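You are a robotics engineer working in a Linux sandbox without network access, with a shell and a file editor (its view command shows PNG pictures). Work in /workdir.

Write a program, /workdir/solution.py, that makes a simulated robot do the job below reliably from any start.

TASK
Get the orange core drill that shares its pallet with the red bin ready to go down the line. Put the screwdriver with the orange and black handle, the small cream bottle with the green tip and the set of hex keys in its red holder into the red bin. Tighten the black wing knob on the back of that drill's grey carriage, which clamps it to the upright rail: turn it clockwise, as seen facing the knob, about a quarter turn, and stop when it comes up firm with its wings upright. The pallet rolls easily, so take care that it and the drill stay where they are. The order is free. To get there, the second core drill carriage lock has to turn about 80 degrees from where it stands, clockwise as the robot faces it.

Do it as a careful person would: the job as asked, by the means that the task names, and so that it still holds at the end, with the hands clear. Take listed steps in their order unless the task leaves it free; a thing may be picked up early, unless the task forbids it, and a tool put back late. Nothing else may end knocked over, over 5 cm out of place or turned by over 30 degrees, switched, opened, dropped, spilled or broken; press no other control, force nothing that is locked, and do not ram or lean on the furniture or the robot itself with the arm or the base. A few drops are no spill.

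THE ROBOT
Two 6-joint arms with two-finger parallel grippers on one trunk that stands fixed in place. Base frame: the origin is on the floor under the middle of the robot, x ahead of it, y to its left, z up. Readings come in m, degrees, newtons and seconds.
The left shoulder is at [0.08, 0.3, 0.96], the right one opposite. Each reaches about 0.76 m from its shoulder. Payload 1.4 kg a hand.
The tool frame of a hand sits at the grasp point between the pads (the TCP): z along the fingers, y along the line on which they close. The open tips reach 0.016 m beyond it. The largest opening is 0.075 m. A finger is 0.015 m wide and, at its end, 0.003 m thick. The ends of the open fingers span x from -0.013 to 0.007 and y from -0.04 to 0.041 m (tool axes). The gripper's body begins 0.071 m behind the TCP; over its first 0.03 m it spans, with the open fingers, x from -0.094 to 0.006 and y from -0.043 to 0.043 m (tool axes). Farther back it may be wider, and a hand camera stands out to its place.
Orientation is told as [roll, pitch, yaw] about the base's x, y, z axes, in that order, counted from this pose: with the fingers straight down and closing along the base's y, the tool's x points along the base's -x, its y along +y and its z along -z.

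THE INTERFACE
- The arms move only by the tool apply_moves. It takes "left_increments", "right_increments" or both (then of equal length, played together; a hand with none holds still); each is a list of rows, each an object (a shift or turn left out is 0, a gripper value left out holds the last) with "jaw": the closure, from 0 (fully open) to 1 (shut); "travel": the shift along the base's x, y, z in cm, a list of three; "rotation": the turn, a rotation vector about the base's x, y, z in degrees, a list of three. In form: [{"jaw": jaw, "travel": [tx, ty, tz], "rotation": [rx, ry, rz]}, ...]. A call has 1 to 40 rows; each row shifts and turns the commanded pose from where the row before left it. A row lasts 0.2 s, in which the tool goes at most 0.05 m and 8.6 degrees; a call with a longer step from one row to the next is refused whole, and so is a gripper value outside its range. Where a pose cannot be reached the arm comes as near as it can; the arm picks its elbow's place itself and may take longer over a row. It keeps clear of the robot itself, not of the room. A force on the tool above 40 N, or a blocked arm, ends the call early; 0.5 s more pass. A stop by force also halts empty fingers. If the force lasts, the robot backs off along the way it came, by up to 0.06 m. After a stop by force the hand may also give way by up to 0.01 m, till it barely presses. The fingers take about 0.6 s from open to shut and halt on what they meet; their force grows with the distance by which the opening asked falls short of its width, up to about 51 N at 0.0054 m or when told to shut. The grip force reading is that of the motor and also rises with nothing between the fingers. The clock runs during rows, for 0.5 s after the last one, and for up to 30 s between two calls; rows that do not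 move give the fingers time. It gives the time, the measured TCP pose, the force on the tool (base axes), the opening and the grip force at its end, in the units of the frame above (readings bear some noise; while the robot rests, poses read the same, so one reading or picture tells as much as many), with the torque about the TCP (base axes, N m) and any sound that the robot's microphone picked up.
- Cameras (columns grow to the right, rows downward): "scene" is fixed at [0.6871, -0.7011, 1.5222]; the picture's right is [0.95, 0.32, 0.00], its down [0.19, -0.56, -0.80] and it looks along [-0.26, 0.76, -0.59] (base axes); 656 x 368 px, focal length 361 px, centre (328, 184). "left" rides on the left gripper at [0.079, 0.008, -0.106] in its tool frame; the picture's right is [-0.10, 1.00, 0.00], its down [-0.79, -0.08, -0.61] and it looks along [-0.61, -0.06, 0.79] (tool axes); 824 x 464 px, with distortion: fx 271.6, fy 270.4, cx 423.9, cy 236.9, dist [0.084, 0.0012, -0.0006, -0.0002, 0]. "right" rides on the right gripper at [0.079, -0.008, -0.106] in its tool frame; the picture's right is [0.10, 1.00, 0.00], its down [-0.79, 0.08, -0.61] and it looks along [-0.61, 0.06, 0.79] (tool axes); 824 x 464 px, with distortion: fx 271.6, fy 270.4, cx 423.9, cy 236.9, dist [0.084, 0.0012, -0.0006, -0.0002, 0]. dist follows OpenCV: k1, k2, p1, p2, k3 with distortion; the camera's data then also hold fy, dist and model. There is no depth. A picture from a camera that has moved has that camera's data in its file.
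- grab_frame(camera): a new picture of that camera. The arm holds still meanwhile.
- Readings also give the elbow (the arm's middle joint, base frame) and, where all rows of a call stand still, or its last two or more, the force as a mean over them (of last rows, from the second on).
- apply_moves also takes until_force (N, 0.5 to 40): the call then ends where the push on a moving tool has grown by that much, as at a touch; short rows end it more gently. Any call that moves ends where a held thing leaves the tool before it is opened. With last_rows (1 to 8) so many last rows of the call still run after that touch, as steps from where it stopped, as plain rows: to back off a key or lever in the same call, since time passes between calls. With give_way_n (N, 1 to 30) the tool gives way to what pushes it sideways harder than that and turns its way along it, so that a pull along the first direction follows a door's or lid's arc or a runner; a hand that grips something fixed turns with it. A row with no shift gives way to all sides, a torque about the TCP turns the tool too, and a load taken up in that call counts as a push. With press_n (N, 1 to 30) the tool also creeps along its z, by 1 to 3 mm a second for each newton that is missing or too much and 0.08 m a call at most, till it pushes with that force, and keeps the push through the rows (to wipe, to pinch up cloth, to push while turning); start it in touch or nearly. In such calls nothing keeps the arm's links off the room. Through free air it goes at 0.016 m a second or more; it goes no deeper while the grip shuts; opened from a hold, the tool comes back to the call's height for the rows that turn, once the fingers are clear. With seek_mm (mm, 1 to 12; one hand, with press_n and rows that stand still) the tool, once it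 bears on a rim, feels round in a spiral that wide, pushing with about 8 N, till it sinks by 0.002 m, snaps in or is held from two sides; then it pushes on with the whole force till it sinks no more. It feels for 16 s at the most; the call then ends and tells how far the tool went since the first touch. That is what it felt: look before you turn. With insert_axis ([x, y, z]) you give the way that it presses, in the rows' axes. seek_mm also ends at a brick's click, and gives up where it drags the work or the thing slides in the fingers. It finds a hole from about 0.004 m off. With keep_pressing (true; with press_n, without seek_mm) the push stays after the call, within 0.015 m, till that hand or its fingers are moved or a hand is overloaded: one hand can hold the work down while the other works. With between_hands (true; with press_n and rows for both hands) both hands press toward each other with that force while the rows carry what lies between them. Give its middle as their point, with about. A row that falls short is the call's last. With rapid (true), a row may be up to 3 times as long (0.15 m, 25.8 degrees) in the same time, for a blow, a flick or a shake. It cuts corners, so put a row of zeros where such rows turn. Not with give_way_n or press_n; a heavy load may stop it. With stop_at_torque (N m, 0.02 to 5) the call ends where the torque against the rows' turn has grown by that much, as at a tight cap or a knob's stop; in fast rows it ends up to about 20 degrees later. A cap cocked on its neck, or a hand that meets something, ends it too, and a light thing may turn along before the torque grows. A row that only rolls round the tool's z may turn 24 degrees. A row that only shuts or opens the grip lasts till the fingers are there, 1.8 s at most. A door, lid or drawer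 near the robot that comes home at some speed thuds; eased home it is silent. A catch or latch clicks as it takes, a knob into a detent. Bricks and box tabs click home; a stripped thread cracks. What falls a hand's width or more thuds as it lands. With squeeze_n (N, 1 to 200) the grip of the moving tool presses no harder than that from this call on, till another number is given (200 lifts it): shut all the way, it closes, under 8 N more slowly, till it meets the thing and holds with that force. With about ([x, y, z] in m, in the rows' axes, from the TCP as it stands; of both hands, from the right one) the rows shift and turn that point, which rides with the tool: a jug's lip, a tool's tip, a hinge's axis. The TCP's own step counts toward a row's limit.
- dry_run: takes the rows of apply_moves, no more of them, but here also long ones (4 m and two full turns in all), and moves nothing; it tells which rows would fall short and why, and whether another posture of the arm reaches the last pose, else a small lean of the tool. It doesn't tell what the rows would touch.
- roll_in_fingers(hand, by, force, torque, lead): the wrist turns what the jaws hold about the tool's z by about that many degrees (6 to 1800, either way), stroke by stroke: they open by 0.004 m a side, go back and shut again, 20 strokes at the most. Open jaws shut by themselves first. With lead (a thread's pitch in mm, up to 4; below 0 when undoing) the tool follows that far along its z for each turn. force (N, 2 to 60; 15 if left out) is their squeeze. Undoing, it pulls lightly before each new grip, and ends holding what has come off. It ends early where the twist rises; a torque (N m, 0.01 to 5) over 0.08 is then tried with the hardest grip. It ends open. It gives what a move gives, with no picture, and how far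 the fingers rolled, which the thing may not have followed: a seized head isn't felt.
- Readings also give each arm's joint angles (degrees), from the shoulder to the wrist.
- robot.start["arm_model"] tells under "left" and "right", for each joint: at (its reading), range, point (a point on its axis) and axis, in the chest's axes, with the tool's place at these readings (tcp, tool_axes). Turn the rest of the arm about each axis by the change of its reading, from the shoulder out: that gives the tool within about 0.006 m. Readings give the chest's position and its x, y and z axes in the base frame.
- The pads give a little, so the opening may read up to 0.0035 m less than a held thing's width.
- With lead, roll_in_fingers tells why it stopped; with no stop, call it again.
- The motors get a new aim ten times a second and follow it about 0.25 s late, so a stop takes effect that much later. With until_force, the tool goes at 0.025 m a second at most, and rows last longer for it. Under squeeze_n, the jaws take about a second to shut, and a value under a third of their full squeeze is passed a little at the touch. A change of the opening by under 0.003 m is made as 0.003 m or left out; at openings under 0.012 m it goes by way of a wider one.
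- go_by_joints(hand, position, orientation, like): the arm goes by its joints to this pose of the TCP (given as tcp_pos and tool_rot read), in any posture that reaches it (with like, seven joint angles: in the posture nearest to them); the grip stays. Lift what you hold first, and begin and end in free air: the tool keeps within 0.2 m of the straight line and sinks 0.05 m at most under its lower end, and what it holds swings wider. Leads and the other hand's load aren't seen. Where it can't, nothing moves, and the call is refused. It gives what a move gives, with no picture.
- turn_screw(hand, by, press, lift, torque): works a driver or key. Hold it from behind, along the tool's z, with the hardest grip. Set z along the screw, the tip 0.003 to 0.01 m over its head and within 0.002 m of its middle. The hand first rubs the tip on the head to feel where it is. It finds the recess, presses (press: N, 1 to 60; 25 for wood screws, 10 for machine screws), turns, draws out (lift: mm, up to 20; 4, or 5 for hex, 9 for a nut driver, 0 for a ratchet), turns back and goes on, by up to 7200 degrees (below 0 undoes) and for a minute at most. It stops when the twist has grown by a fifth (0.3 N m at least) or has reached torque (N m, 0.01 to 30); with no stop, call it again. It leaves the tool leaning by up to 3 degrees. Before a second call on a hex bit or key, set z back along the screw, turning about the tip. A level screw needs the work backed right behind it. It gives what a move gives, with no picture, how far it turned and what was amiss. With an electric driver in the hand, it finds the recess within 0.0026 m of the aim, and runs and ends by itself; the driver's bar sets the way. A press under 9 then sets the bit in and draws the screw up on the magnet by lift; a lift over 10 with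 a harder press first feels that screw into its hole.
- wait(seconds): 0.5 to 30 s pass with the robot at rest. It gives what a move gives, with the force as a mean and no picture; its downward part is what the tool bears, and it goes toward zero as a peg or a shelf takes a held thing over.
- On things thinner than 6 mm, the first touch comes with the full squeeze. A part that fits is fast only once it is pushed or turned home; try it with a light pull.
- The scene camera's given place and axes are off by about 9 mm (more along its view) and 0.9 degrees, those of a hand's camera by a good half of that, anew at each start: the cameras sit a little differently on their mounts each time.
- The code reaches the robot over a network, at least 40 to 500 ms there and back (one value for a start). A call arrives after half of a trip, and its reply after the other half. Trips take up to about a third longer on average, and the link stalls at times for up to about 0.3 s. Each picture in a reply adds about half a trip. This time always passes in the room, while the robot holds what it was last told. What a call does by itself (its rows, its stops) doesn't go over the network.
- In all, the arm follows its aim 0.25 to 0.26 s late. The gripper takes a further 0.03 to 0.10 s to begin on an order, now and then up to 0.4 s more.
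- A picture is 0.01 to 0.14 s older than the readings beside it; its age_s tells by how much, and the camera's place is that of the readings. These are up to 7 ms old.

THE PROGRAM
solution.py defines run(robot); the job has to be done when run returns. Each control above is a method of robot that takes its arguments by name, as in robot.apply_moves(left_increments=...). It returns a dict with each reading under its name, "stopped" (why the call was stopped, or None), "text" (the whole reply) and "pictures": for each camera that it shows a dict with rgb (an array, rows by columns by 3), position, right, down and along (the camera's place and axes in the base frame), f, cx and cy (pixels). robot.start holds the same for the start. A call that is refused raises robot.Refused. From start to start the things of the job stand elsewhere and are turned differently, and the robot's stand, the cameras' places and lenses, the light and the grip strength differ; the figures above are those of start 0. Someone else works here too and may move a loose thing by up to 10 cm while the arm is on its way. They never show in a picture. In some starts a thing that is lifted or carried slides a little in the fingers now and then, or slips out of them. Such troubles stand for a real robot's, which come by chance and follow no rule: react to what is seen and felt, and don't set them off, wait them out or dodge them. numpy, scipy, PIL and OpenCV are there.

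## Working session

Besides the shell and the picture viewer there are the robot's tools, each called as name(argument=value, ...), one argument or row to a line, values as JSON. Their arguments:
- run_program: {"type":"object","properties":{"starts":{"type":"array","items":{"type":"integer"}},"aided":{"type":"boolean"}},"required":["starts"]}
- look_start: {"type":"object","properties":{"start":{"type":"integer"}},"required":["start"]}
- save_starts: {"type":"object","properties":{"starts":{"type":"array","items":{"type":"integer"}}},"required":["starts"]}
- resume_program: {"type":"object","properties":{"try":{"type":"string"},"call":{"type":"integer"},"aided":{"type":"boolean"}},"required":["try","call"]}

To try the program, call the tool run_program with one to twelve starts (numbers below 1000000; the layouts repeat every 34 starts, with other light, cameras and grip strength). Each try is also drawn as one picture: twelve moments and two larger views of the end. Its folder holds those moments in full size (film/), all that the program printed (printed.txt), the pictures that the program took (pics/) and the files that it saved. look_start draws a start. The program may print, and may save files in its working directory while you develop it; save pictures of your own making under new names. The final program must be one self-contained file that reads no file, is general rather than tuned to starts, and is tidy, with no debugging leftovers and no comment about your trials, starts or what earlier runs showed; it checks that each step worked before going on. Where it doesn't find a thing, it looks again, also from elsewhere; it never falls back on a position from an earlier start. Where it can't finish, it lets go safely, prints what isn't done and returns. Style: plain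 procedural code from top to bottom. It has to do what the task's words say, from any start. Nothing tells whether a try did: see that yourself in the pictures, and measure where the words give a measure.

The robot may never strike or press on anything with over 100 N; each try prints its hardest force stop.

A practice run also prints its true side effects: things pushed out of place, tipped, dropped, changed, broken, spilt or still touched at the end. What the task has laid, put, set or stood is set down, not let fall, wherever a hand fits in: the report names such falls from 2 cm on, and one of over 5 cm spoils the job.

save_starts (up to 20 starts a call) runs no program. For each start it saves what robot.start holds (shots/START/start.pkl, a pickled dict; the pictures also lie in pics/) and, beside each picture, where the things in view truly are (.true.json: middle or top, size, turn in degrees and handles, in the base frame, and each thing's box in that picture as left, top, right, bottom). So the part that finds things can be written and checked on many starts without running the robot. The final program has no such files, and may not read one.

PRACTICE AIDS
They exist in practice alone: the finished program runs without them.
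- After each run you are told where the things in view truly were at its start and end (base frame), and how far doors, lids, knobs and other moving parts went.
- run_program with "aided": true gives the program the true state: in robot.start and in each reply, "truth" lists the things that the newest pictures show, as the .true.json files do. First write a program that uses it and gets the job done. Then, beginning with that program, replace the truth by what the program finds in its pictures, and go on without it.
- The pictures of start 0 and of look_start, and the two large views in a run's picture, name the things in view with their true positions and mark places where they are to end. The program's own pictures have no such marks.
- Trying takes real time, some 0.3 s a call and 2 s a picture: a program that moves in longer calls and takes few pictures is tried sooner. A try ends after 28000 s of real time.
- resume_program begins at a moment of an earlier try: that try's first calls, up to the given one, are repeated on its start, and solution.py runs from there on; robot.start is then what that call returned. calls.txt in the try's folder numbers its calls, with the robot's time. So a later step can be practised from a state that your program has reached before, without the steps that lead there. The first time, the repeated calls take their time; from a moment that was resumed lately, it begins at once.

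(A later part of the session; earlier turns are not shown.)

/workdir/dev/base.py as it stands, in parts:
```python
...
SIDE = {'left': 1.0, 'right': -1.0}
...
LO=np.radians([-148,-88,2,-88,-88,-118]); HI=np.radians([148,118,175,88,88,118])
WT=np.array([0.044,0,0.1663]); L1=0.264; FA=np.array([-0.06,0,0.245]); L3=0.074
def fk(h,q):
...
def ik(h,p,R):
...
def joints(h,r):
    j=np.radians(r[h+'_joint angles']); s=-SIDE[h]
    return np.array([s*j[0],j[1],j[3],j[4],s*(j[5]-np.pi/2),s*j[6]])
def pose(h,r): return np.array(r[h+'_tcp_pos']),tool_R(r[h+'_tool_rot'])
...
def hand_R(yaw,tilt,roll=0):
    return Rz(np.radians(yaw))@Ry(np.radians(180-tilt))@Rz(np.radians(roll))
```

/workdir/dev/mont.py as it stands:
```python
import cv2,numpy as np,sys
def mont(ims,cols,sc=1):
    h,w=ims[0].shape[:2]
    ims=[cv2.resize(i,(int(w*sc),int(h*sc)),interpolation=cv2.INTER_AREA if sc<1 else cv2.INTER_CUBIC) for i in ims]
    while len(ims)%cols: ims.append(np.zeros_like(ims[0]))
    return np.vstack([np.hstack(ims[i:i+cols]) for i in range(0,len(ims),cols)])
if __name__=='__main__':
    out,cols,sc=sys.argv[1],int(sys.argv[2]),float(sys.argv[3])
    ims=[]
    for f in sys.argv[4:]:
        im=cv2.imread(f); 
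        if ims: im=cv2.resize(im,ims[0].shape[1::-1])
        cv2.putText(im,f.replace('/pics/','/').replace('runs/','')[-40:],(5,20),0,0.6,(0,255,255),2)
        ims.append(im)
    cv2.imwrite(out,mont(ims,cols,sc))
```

View /workdir/out/m.png

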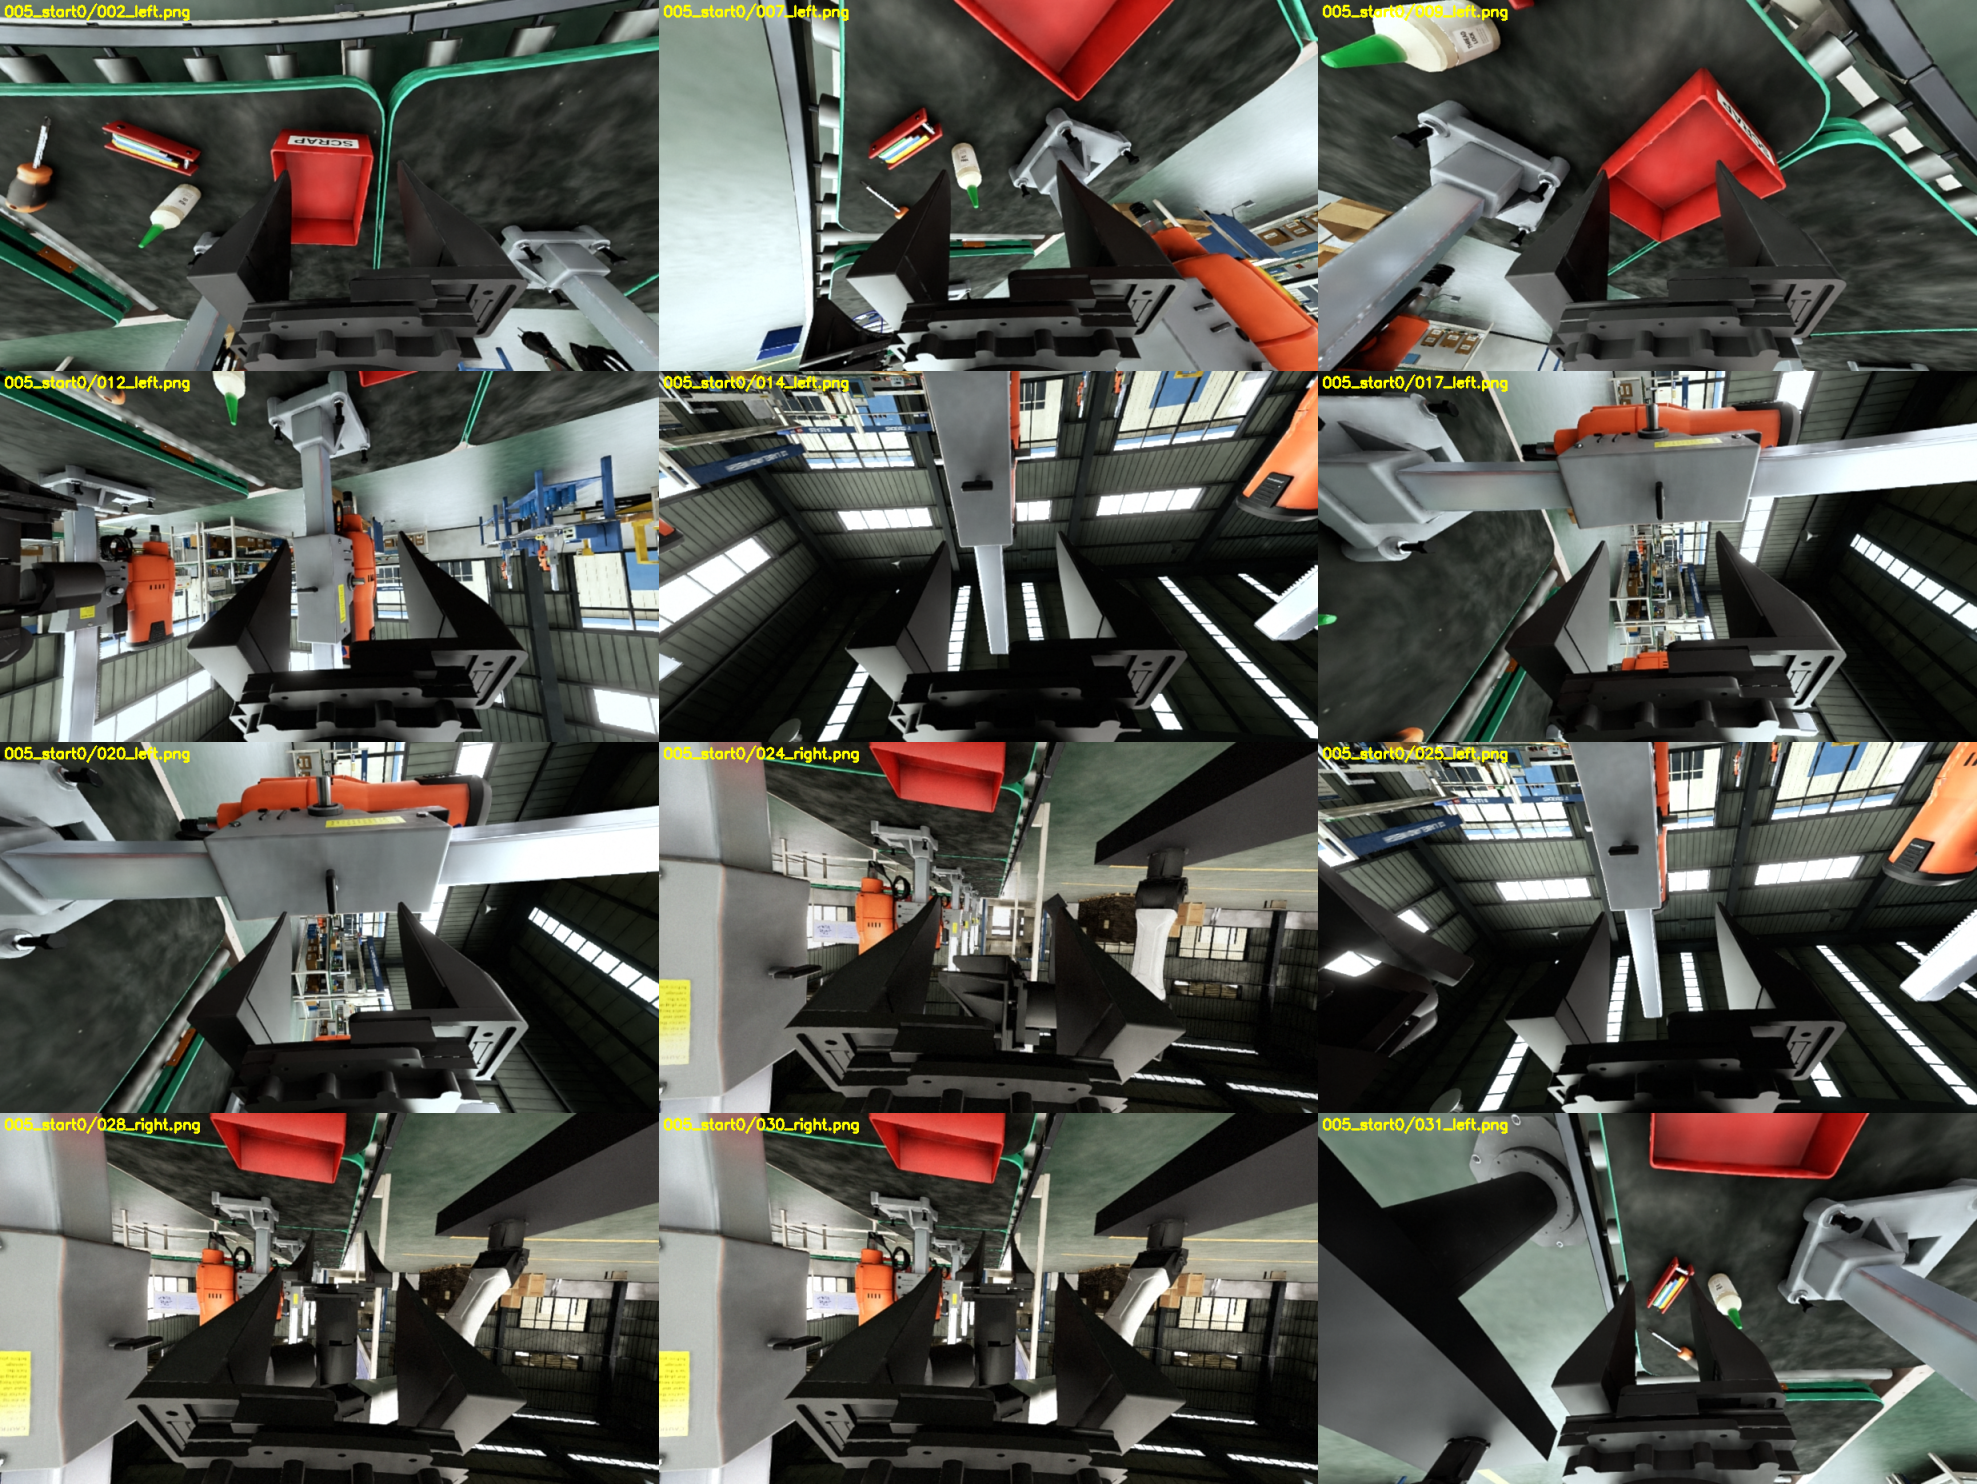

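```bash
cd /workdir; cat > dev/cam.py <<'E'
import numpy as np, cv2, pickle, json
from scipy.spatial.transform import Rotation as Rot
def camof(p):
    R=np.array([p['right'],p['down'],p['along']]).T; U,_,Vt=np.linalg.svd(R); R=U@Vt
    K=np.array([[p['f'],0,p['cx']],[0,p.get('fy',p['f']),p['cy']],[0,0,1.]])
    return np.array(p['position']),R,K,np.array(p.get('dist',np.zeros(5)),float)
def proj(c,P):
    t,R,K,D=c; X=(np.atleast_2d(P)-t)@R
    uv=cv2.projectPoints(X.reshape(-1,1,3),np.zeros(3),np.zeros(3),K,D)[0][:,0]
    uv[X[:,2]<0.02]=np.nan
    return uv
def corners(t):
    s=np.array(t['size'])/2; g=np.array([[i,j,k] for i in(-1,1) for j in(-1,1) for k in(-1,1)])*s
    return g@Rot.from_euler('z',t['yaw'],degrees=True).as_matrix().T+t['centre']
E
cat > dev/t.py <<'E'
import sys; sys.path.insert(0,'dev')
from cam import *
log=pickle.load(open('runs/005_start0/log.pkl','rb'))
n=0; ims=[]
for r in log[1:]:
    for c,p in r.get('pictures',{}).items():
        if n==0: print(r['text'],r['taken']); print([ (t['name'],t.get('box')) for t in r['truth']] if isinstance(r['truth'],list) else r['truth']); print({k:v for k,v in p.items() if k!='rgb'})
        n+=1
        cam=camof(p); im=p['rgb'][...,::-1].copy()
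        for t in log[0]['truth']:
            if 'size' in t:
                uv=proj(cam,corners(t))
                for a in range(8):
                    for b in range(a):
                        if bin(a^b).count('1')==1 and np.isfinite(uv[[a,b]]).all() and np.abs(uv[[a,b]]).max()<2000: cv2.line(im,tuple(uv[a].round().astype(int).tolist()),tuple(uv[b].round().astype(int).tolist()),(0,255,255),1)
            elif 'lock' in t['name']:
                uv=proj(cam,[t['centre']])[0]
                if np.isfinite(uv).all(): cv2.circle(im,tuple(uv.round().astype(int).tolist()),3,(0,255,255),1)
        if c!='scene': ims.append(im)
from mont import mont
cv2.imwrite('out/m.png',mont([ims[i] for i in (0,1,2,5,6,11)],2))
E
python3 dev/t.py
```

```text
taken 
[('hex key set', None), ('parts bin', None), ('threadlock bottle', None), ('cross screwdriver', None), ('second core drill carriage lock', None), ('core drill', None), ('conveyor roller', None), ('conveyor roller', None)]
{'position': array([0.3201, 0.2575, 1.049 ]), 'right': array([ 0.0982,  0.9951, -0.0063]), 'down': array([ 0.7981, -0.075 ,  0.5978]), 'along': array([ 0.5944, -0.0637, -0.8016]), 'f': 271.6, 'cx': 423.9, 'cy': 236.9, 'fy': 270.4, 'dist': array([ 0.084 ,  0.0012, -0.0006, -0.0002,  0.    ]), 'model': 'radial', 'age_s': 0.037}
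```

View /workdir/out/m.png

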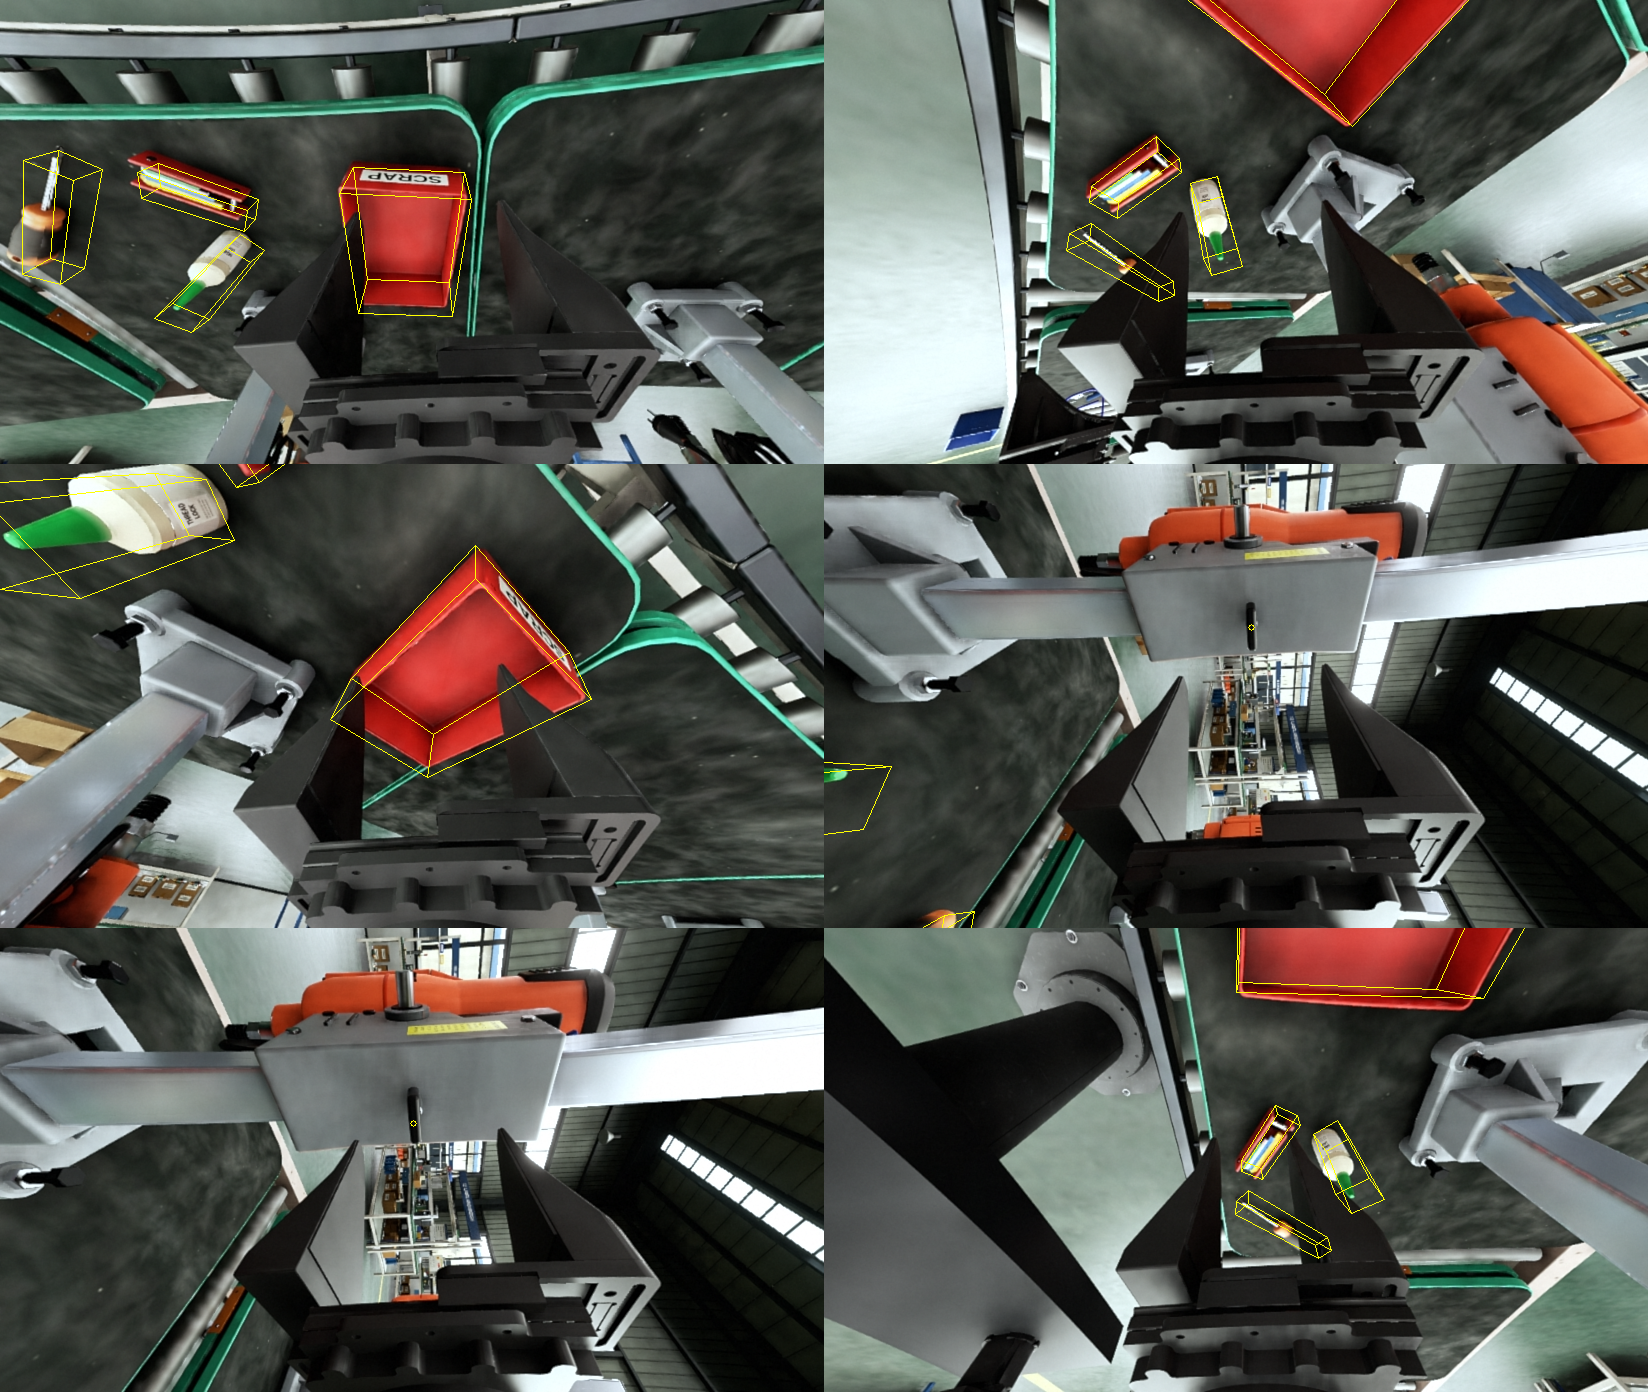

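```bash
cd /workdir; cat > dev/t.py <<'E'
import sys; sys.path.insert(0,'dev')
from cam import *
from mont import mont
ims=[]
for s in range(1,13):
    d=pickle.load(open(f'shots/{s}/start.pkl','rb'))
    for c in ['right']:
        p=d['pictures'][c]
        cam=camof(p); im=p['rgb'][...,::-1].copy()
        o=[]
        for t in json.load(open(f'shots/{s}/pics/000_{c}.true.json'))['things']:
            if 'size' in t and 'box' in t and t['name'] not in('core drill','line pallet'):
                uv=proj(cam,corners(t))
                if t['name'][0] in 'hp': o.append((np.r_[uv.min(0),uv.max(0)]-t['box']).round().tolist())
                cv2.rectangle(im,t['box'][:2],t['box'][2:],(255,0,255),1)
                for a in range(8):
                    for b in range(a):
                        if bin(a^b).count('1')==1 and np.isfinite(uv[[a,b]]).all() and np.abs(uv[[a,b]]).max()<2000: cv2.line(im,tuple(uv[a].round().astype(int).tolist()),tuple(uv[b].round().astype(int).tolist()),(0,255,255),1)
        print(s,c,o)
        ims.append(im[60:400,300:])
cv2.imwrite('out/m.png',mont(ims,3))
E
python3 dev/t.py
```

```text
1 right [[16.0, 3.0, 42.0, 8.0], [13.0, 7.0, 242.0, 4.0]]
2 right [[-12.0, -13.0, 15.0, 1.0], [12.0, -22.0, 160.0, -25.0]]
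3 right [[-3.0, 2.0, 9.0, 20.0], [3.0, 0.0, 37.0, -0.0]]
4 right [[-16.0, -2.0, -24.0, -4.0], [-22.0, -11.0, 175.0, -21.0]]
5 right [[-15.0, -2.0, -1.0, -2.0], [-4.0, -10.0, 287.0, -8.0]]
6 right [[-5.0, 7.0, 3.0, 4.0], [-25.0, 4.0, -16.0, -22.0]]
7 right [[7.0, 6.0, 9.0, 6.0], [1.0, 6.0, 158.0, 1.0]]
8 right [[-26.0, -14.0, 22.0, 10.0], [21.0, -27.0, 246.0, -12.0]]
9 right [[-43.0, -9.0, 1.0, -5.0], [-2.0, -10.0, 243.0, -15.0]]
10 right [[11.0, 11.0, 21.0, 15.0], [17.0, 11.0, 71.0, 19.0]]
11 right [[-49.0, -2.0, 18.0, 21.0], [16.0, -1.0, 123.0, -1.0]]
12 right [[5.0, -13.0, 12.0, -10.0], [9.0, -23.0, 137.0, -21.0]]
```

View /workdir/out/m.png

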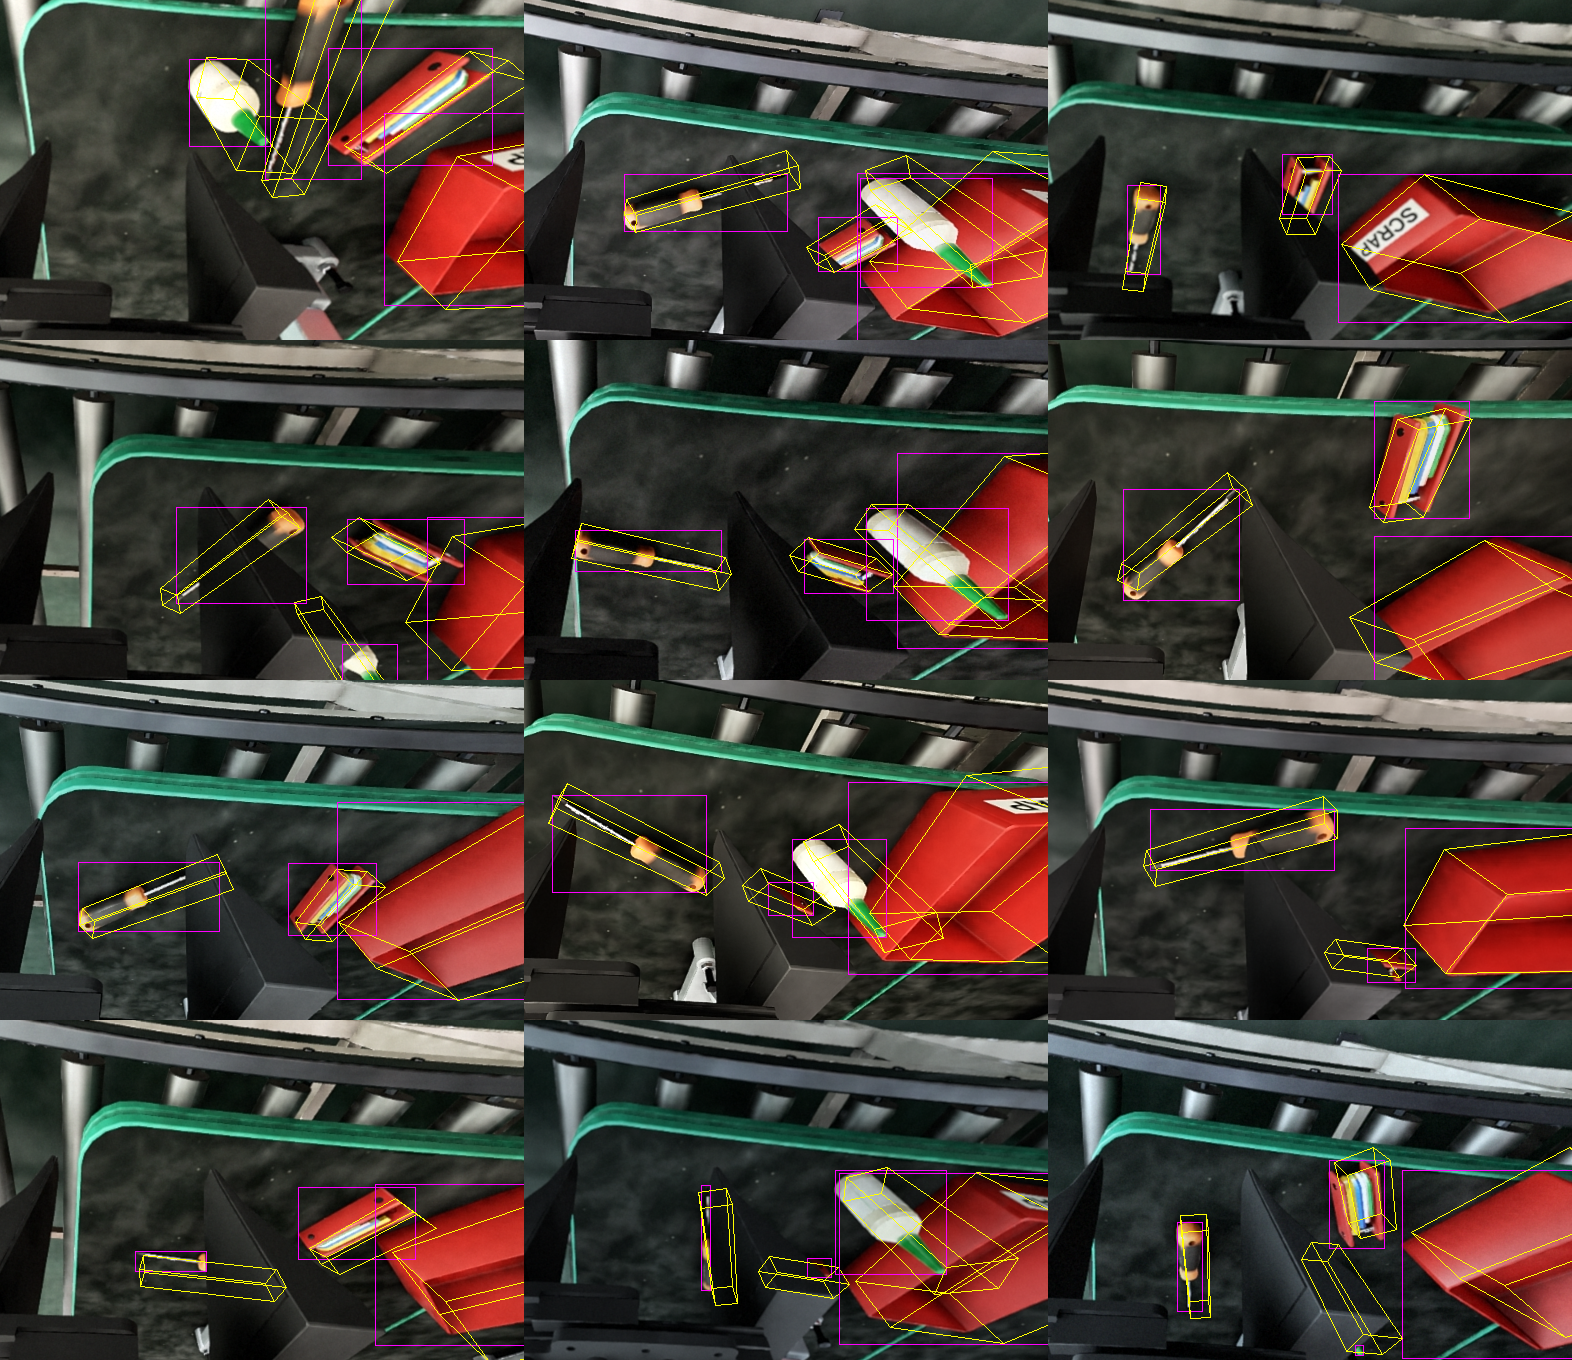

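```bash
cd /workdir; cat > dev/e2.py <<'E'
def run(robot):
    log=[robot.start]
    cmd={h:pose(h,robot.start) for h in SIDE}
    rng=np.random.default_rng(5)
    def goq(h,q1,pic=True,jaw=None):
        q0,_=ik(h,*cmd[h]); n=2
        while True:
            P,R=fk(h,np.linspace(q0,q1,n+1))
            rv=Rot.from_matrix(R[1:]@np.swapaxes(R[:-1],1,2)).as_rotvec(degrees=True); d=np.diff(P,axis=0)
            if np.linalg.norm(d,axis=1).max()<0.04 and np.linalg.norm(rv,axis=1).max()<8: break
            n+=1
        rows=[{'travel':(a*100).tolist(),'rotation':b.tolist()} for a,b in zip(d,rv)]+[{}]
        if jaw is not None: rows[0]['jaw']=jaw
        r=robot.apply_moves(**{h+'_increments':rows}); cmd[h]=(P[-1],R[-1]); r=dict(r); r['hand']=h; r['qcmd']=q1; r['q0']=q0
        if r['stopped']: print(r['stopped'])
        if pic: r['pictures']=robot.grab_frame(camera=h)['pictures']
        log.append(r)
    for h in SIDE:
        home,_=ik(h,*cmd[h]); s=SIDE[h]; k=0
        while k<18:
            p=np.array([rng.uniform(0.36,0.54),s*rng.uniform(-0.05,0.33),rng.uniform(0.89,1.0)])
            az=np.degrees(np.arctan2(p[1]-0.3*s,p[0]-0.06))
            R=hand_R(az+rng.uniform(-60,60),rng.uniform(-5,30),rng.uniform(-70,70))
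            q,ok=ik(h,p,R)
            cam=p+R@[0.079,0,-0.106]; ax=R@[-0.4,0,0.9]; hit=cam+ax*(0.72-cam[2])/ax[2]
            if not ok or np.any(q<LO+0.08) or np.any(q>HI-0.08) or not(0.45<hit[0]<0.7 and -0.25<hit[1]<0.2) or cam[0]>0.54 or (p-R@WT)[0]>0.52: continue
            goq(h,q,jaw=1.0 if k<6 else 0.0); k+=1
        goq(h,home)
    pickle.dump([dict(x) for x in log],open('log.pkl','wb'))
E
cat dev/base.py dev/e2.py > solution.py
```

```text
(no output)
```

run_program(
  starts=[2,10,12],
)

```text
start 2: the program ran to its end; ended at 95 s after 76 calls; force stops 0; side effects: none; picture: runs/006_start2/film.png
truly, at the start (base frame, m): hex key set middle [0.598, -0.003, 0.734], turned -24.0 degrees; parts bin middle [0.558, 0.133, 0.755], turned -91.0 degrees; threadlock bottle middle [0.495, -0.013, 0.782], turned 129.0 degrees; cross screwdriver middle [0.536, -0.22, 0.735], turned 118.0 degrees; second core drill carriage lock middle [0.704, -0.042, 1.094], turned to 90.0 degrees (shut 0.0, open 180.0)
truly, at the end (base frame, m): hex key set middle [0.598, -0.003, 0.734], turned -24.0 degrees; parts bin middle [0.558, 0.133, 0.755], turned -91.0 degrees; threadlock bottle middle [0.495, -0.013, 0.782], turned 129.0 degrees; cross screwdriver middle [0.536, -0.22, 0.735], turned 118.0 degrees; second core drill carriage lock middle [0.704, -0.042, 1.094], turned to 90.0 degrees (shut 0.0, open 180.0)
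truly, parts that move: second core drill carriage lock turns from 0 (shut) to 180 (open) degrees: 90 at the start, 90 to 90 on the way, 90 at the end; second pallet turntable turns from 0 (shut) to 360 (open) degrees: -0 at the start, -0 to -0 on the way, -0 at the end; second core drill feed shaft turns from 0 (shut) to 360 (open) degrees: 1.3 at the start, 1.3 to 1.3 on the way, 1.3 at the end; conveyor roller turns from 0 (shut) to 360 (open) degrees: -0 at the start, -0 to -0 on the way, -0 at the end; second core drill carriage slides from 0 (shut) to 256 (open) mm: -0.3 at the start, -0.3 to -0.3 on the way, -0.3 at the end; conveyor roller turns from 0 (shut) to 360 (open) degrees: -0 at the start, -0 to -0 on the way, -0 at the end; conveyor roller turns from 0 (shut) to 360 (open) degrees: -0 at the start, -0 to -0 on the way, -0 at the end; second core drill water valve turns from 0 (shut) to 80 (open) degrees: 0 at the start, 0 to 0 on the way, 0 at the end

start 10: the program ran to its end; ended at 92 s after 76 calls; force stops 0; side effects: none; picture: runs/006_start10/film.png
truly, at the start (base frame, m): hex key set middle [0.546, 0.02, 0.734], turned 153.0 degrees; parts bin middle [0.587, 0.208, 0.755], turned 141.0 degrees; threadlock bottle middle [0.59, -0.13, 0.782], turned -121.0 degrees; cross screwdriver middle [0.651, -0.145, 0.735], turned -92.0 degrees; second core drill carriage lock middle [0.704, 0.008, 1.094], turned to 90.0 degrees (shut 0.0, open 180.0)
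truly, at the end (base frame, m): hex key set middle [0.546, 0.02, 0.734], turned 153.0 degrees; parts bin middle [0.587, 0.208, 0.755], turned 141.0 degrees; threadlock bottle middle [0.59, -0.13, 0.782], turned -121.0 degrees; cross screwdriver middle [0.651, -0.145, 0.735], turned -92.0 degrees; second core drill carriage lock middle [0.704, 0.008, 1.094], turned to 90.0 degrees (shut 0.0, open 180.0)
truly, parts that move: second core drill carriage lock turns from 0 (shut) to 180 (open) degrees: 90 at the start, 90 to 90 on the way, 90 at the end; second pallet turntable turns from 0 (shut) to 360 (open) degrees: -0 at the start, -0 to -0 on the way, -0 at the end; second core drill feed shaft turns from 0 (shut) to 360 (open) degrees: 1.3 at the start, 1.3 to 1.3 on the way, 1.3 at the end; second core drill water valve turns from 0 (shut) to 80 (open) degrees: 0 at the start, 0 to 0 on the way, 0 at the end; second core drill carriage slides from 0 (shut) to 256 (open) mm: -0.3 at the start, -0.3 to -0.3 on the way, -0.3 at the end; conveyor roller turns from 0 (shut) to 360 (open) degrees: -0 at the start, -0 to -0 on the way, -0 at the end; conveyor roller turns from 0 (shut) to 360 (open) degrees: -0 at the start, -0 to -0 on the way, -0 at the end; conveyor roller turns from 0 (shut) to 360 (open) degrees: -0 at the start, -0 to -0 on the way, -0 at the end

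start 12: the program ran to its end; ended at 111 s after 76 calls; force stops 0; side effects: none; picture: runs/006_start12/film.png
truly, at the start (base frame, m): hex key set middle [0.493, -0.073, 0.734], turned 34.0 degrees; parts bin middle [0.534, 0.145, 0.755], turned 154.0 degrees; threadlock bottle middle [0.607, -0.07, 0.782], turned -179.0 degrees; cross screwdriver middle [0.655, -0.241, 0.735], turned 11.0 degrees; second core drill carriage lock middle [0.704, -0.042, 1.094], turned to 90.0 degrees (shut 0.0, open 180.0)
truly, at the end (base frame, m): hex key set middle [0.493, -0.073, 0.734], turned 34.0 degrees; parts bin middle [0.534, 0.145, 0.755], turned 154.0 degrees; threadlock bottle middle [0.607, -0.07, 0.782], turned -179.0 degrees; cross screwdriver middle [0.655, -0.241, 0.735], turned 11.0 degrees; second core drill carriage lock middle [0.704, -0.042, 1.094], turned to 90.0 degrees (shut 0.0, open 180.0)
truly, parts that move: second core drill carriage lock turns from 0 (shut) to 180 (open) degrees: 90 at the start, 90 to 90 on the way, 90 at the end; second pallet turntable turns from 0 (shut) to 360 (open) degrees: -0 at the start, -0 to -0 on the way, -0 at the end; second core drill feed shaft turns from 0 (shut) to 360 (open) degrees: 1.3 at the start, 1.3 to 1.3 on the way, 1.3 at the end; conveyor roller turns from 0 (shut) to 360 (open) degrees: -0 at the start, -0 to -0 on the way, -0 at the end; second core drill carriage slides from 0 (shut) to 256 (open) mm: -0.3 at the start, -0.3 to -0.3 on the way, -0.3 at the end; conveyor roller turns from 0 (shut) to 360 (open) degrees: -0 at the start, -0 to -0 on the way, -0 at the end; conveyor roller turns from 0 (shut) to 360 (open) degrees: -0 at the start, -0 to -0 on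 the way, -0 at the end; second core drill water valve turns from 0 (shut) to 80 (open) degrees: 0 at the start, 0 to 0 on the way, 0 at the end
```

```bash
ls /workdir/runs
```

```text
002_start1
004_start0
005_start0
006_start10
006_start12
006_start2
```

```bash
cd /workdir; cat > dev/t.py <<'E'
import sys; sys.path.insert(0,'dev')
from cam import *
from mont import mont
def project(c,P):
    t,R,K,D=c; X=(P-t)@R; z=np.maximum(X[...,2],1e-3); x=X[...,0]/z; y=X[...,1]/z; r2=x*x+y*y
    k=1+D[0]*r2+D[1]*r2*r2
    u=x*k+2*D[2]*x*y+D[3]*(r2+2*x*x); v=y*k+D[2]*(r2+2*y*y)+2*D[3]*x*y
    return np.stack([u*K[0,0]+K[0,2],v*K[1,1]+K[1,2]],-1)
gx,gy=np.meshgrid(np.arange(0.9,0.35,-0.00125),np.arange(0.35,-0.42,-0.00125),indexing='ij'); G=np.stack([gx,gy,gx*0+0.72],-1)
ims=[]
for s,idx in ((2,(1,3,8,22)),(10,(2,9,21,30)),(12,(4,23))):
  log=pickle.load(open(f'runs/006_start{s}/log.pkl','rb'))
  for i in idx:
    p=list(log[i]['pictures'].values())[0]
    uv=project(camof(p),G).astype(np.float32)
    o=cv2.remap(p['rgb'][...,::-1],uv[...,0],uv[...,1],cv2.INTER_LINEAR)
    ims.append((255*(o/255.)**0.7).astype(np.uint8))
cv2.imwrite('out/m.png',mont(ims[:9],3))
E
python3 dev/t.py
```

```text
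(no output)
```

View /workdir/out/m.png

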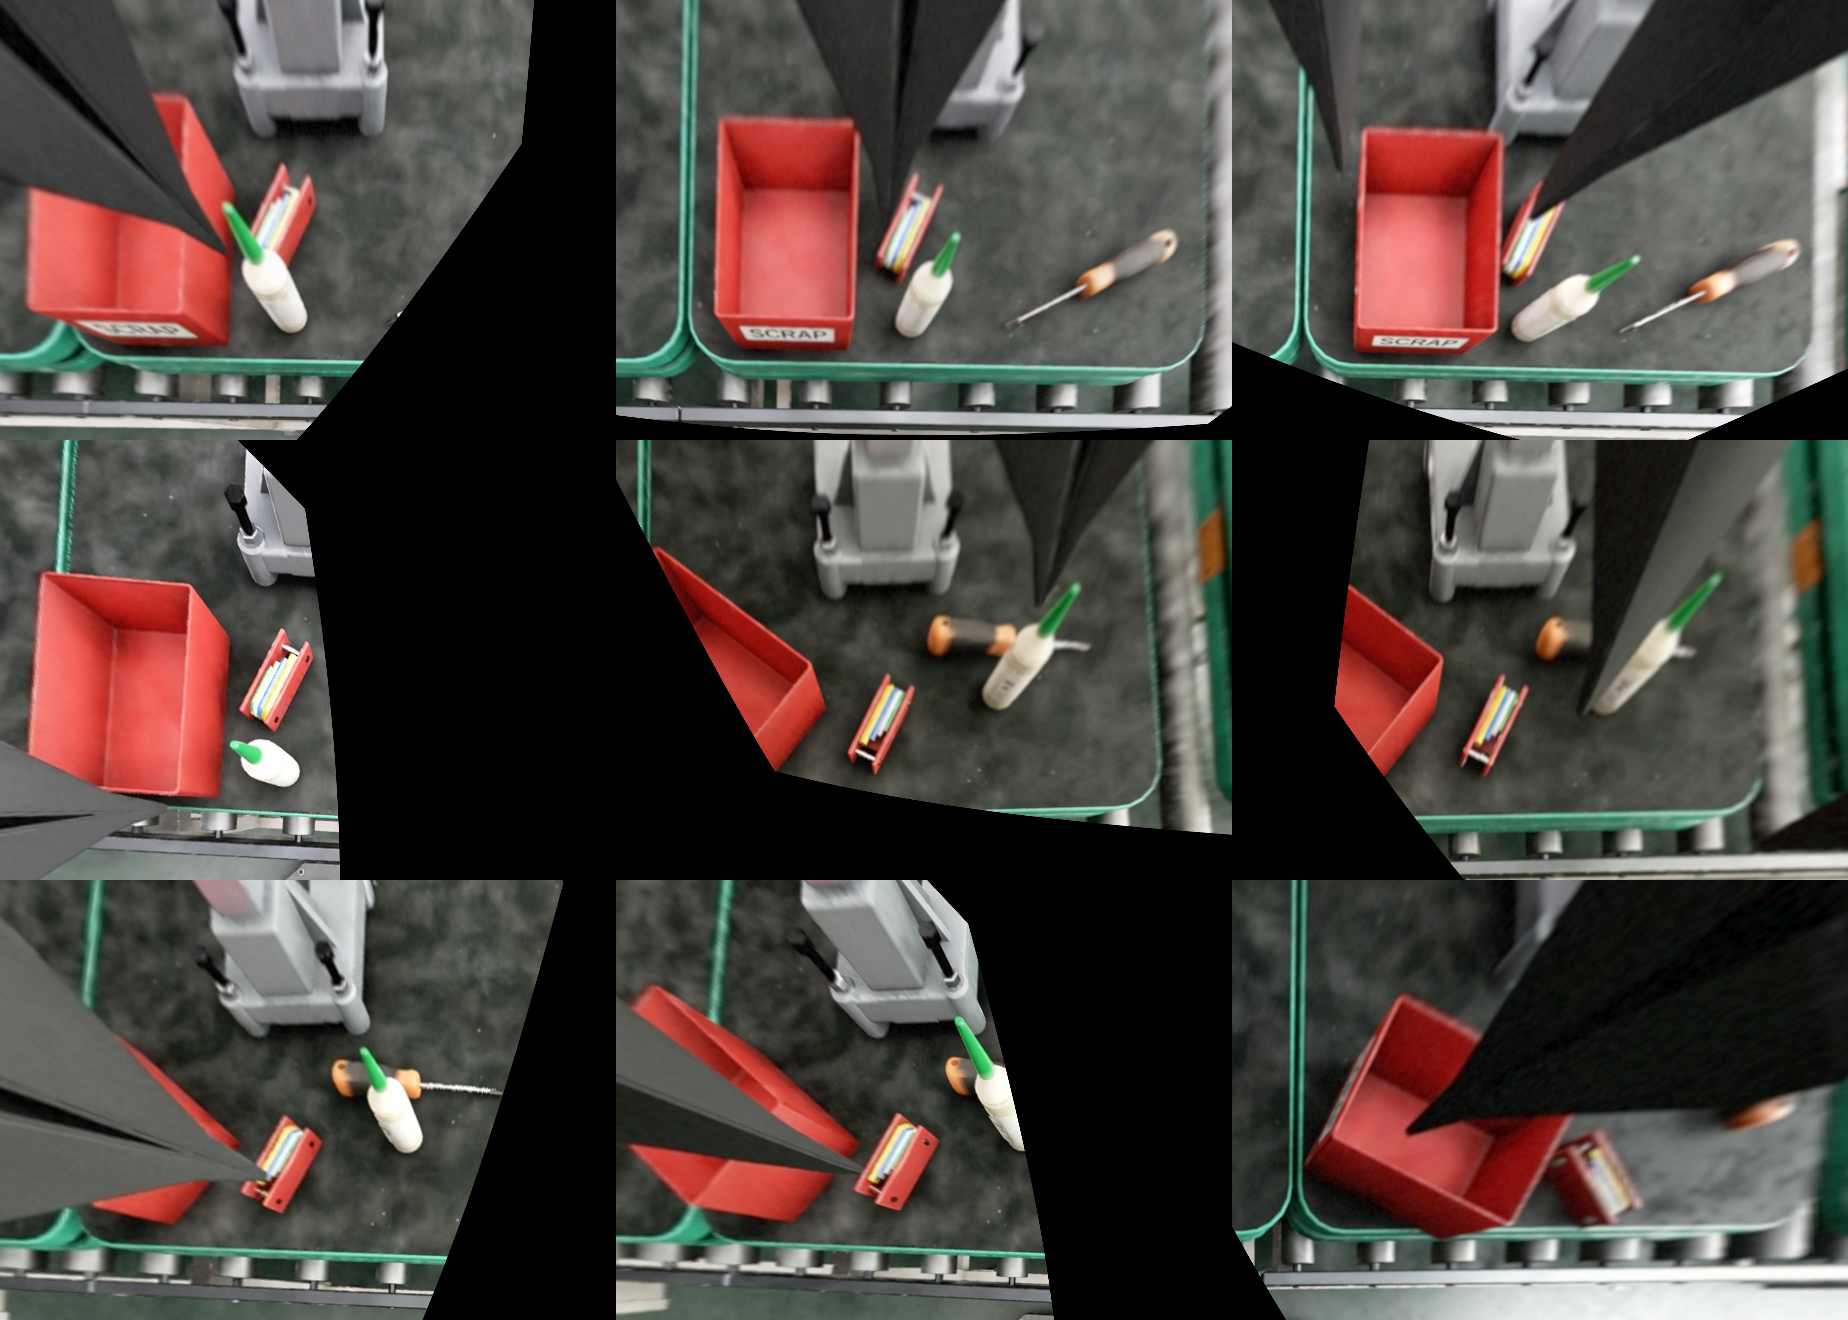

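```bash
cd /workdir; cat > dev/t.py <<'E'
import sys; sys.path.insert(0,'dev')
from cam import *
from mont import mont
ims=[]
log=pickle.load(open(f'runs/006_start2/log.pkl','rb'))
for idx in (range(1,7),range(7,19)):
    A=np.array([list(log[i]['pictures'].values())[0]['rgb'][...,::-1] for i in idx]).astype(float)
    m=np.clip(255*(A.mean(0)/140)**0.7,0,255).astype(np.uint8)[170:,200:700]
    m=cv2.resize(m,None,fx=2,fy=2,interpolation=cv2.INTER_CUBIC)
    for x in range(200,700,50): cv2.line(m,((x-200)*2,0),((x-200)*2,8),(0,255,255)); cv2.putText(m,str(x),((x-200)*2,22),0,.45,(0,255,255))
    for y in range(200,464,25): cv2.line(m,(0,(y-170)*2),(8,(y-170)*2),(0,255,255)); cv2.putText(m,str(y),(10,(y-170)*2+4),0,.45,(0,255,255))
    ims.append(m); print(log[idx[0]]['left_grip_width'])
cv2.imwrite('out/m.png',mont(ims,2))
from base import *
for h,i in (('left',3),('right',25)):
    p=log[i]['pictures'][h]; P,R=pose(h,log[i]); c=camof(p); print((R.T@(c[0]-P)).round(4),(R.T@c[1]).T.round(4), Rot.from_matrix(R.T@c[1]).as_rotvec().round(4))
    P2,R2=fk(h,joints(h,log[i])); print((P2-P)*1000,Rot.from_matrix(R2@R.T).as_rotvec(degrees=True))
E
python3 dev/t.py
```

```text
0.0
0.0749
[ 0.0792  0.0075 -0.1061] [[-0.0989  0.9951  0.0016]
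 [-0.7872 -0.0773 -0.6119]
 [-0.6087 -0.0618  0.791 ]] [-0.4946 -0.5488  1.6026]
[-0.02275071 -0.42442385  0.12156229] [-0.01169032 -0.04099647 -0.02214071]
[ 0.0792 -0.0074 -0.1064] [[ 9.630e-02  9.953e-01  7.000e-04]
 [-7.889e-01  7.680e-02 -6.096e-01]
 [-6.069e-01  5.820e-02  7.927e-01]] [-0.5303 -0.4825  1.4169]
[-0.08562488 -0.11117023 -0.39531712] [-0.022446    0.04666065 -0.07863712]
```

View /workdir/out/m.png

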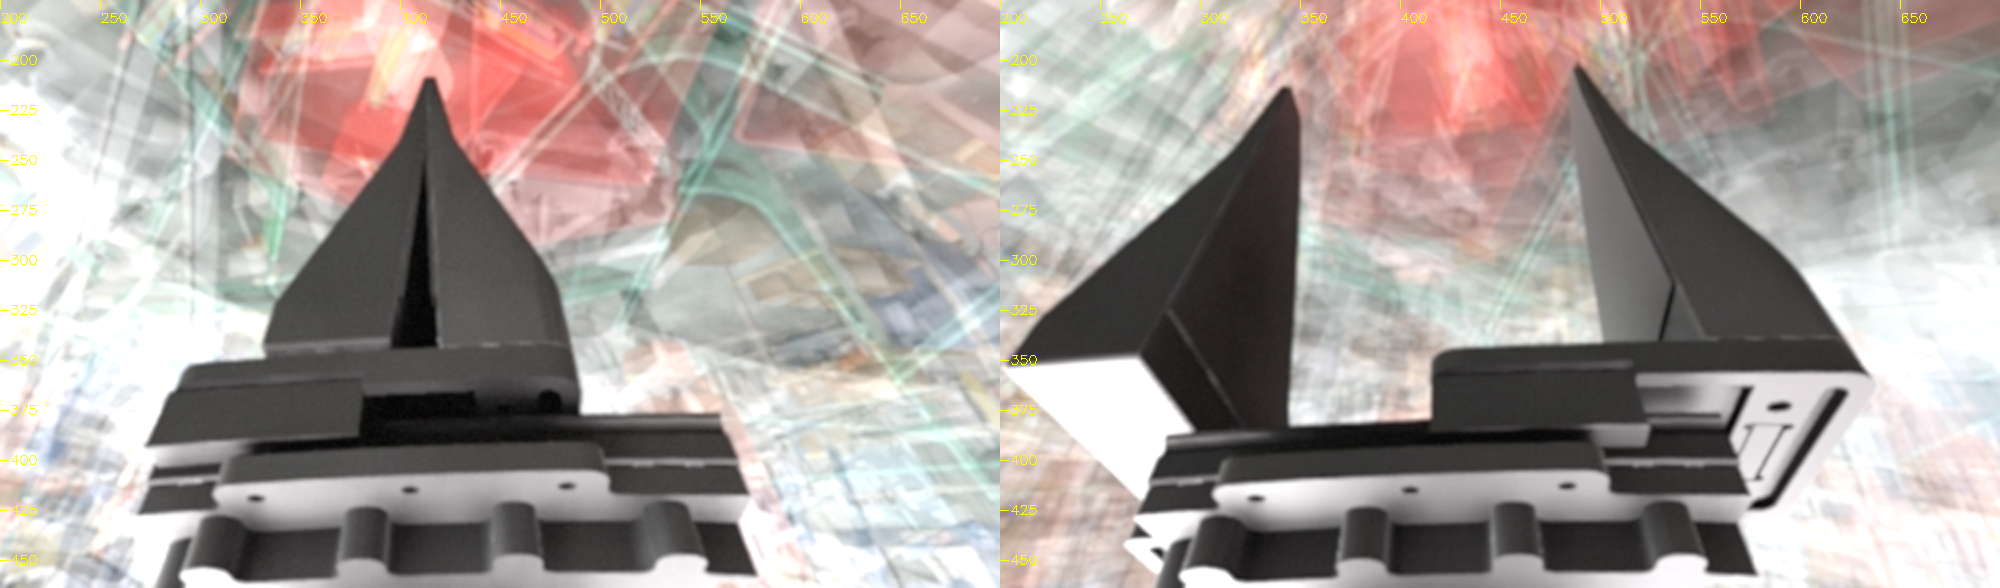

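```bash
cd /workdir; cat > dev/t.py <<'E'
import sys; sys.path.insert(0,'dev')
from cam import *
from base import *
from scipy.optimize import least_squares
log=pickle.load(open(f'runs/006_start2/log.pkl','rb'))
h,i='left',3
p=log[i]['pictures'][h]; P,R=pose(h,log[i]); c=camof(p); c=(R.T@(c[0]-P),R.T@c[1],c[2],c[3])
for n,a,b,s in [('ltip',(412,209),(342,214),-1),('rtip',(417,209),(488,202),1),('lknee',(338,320),(222,330),-1),('lbase',(331,349),(203,352),-1),('linb',(395,344),(270,347),-1),('rknee',(478,317),(600,305),1),('rbase',(486,343),(622,338),1),('rneck',(425,238),(512,236),1),('linknee',(399,318),(284,325),-1),('rplate',(489,366),(636,358),1),('rplate_end',(290,356),(416,348),1)]:
    f=lambda X: np.r_[proj(c,X)[0]-a,proj(c,X+[0,s*0.0375,0])[0]-b]
    r=least_squares(f,np.array([0,0,-0.02])); print(n,(r.x*1000).round(1),r.fun.round(1))
E
python3 dev/t.py
```

```text
ltip [ 4.2 -6.5 16.6] [-0.  -0.3  0.   0.3]
rtip [ 3.  -4.  18.2] [-0.  -0.4  0.   0.4]
lknee [  5.6 -28.1 -51.6] [ 0.   0.2 -0.  -0.2]
lbase [  5.7 -27.9 -60.3] [-0.3 -4.   0.4  4. ]
linb [  5.5  -8.6 -60.2] [-0.2 -3.2  0.3  3.2]
rknee [  2.4  17.7 -50.1] [-0.2 -3.6  0.1  3.4]
rbase [  1.8  18.5 -60. ] [-0.  -0.8  0.   0.7]
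rneck [  4.7   0.5 -11.9] [ 0.2  2.3 -0.2 -2.3]
linknee [  5.7  -8.  -52.2] [-0.  -0.7  0.1  0.7]
rplate [  2.1  18.1 -66.3] [-0.1 -3.  -0.   2.8]
rplate_end [  4.5 -39.8 -62.2] [ 0.   0.4 -0.  -0.4]
```

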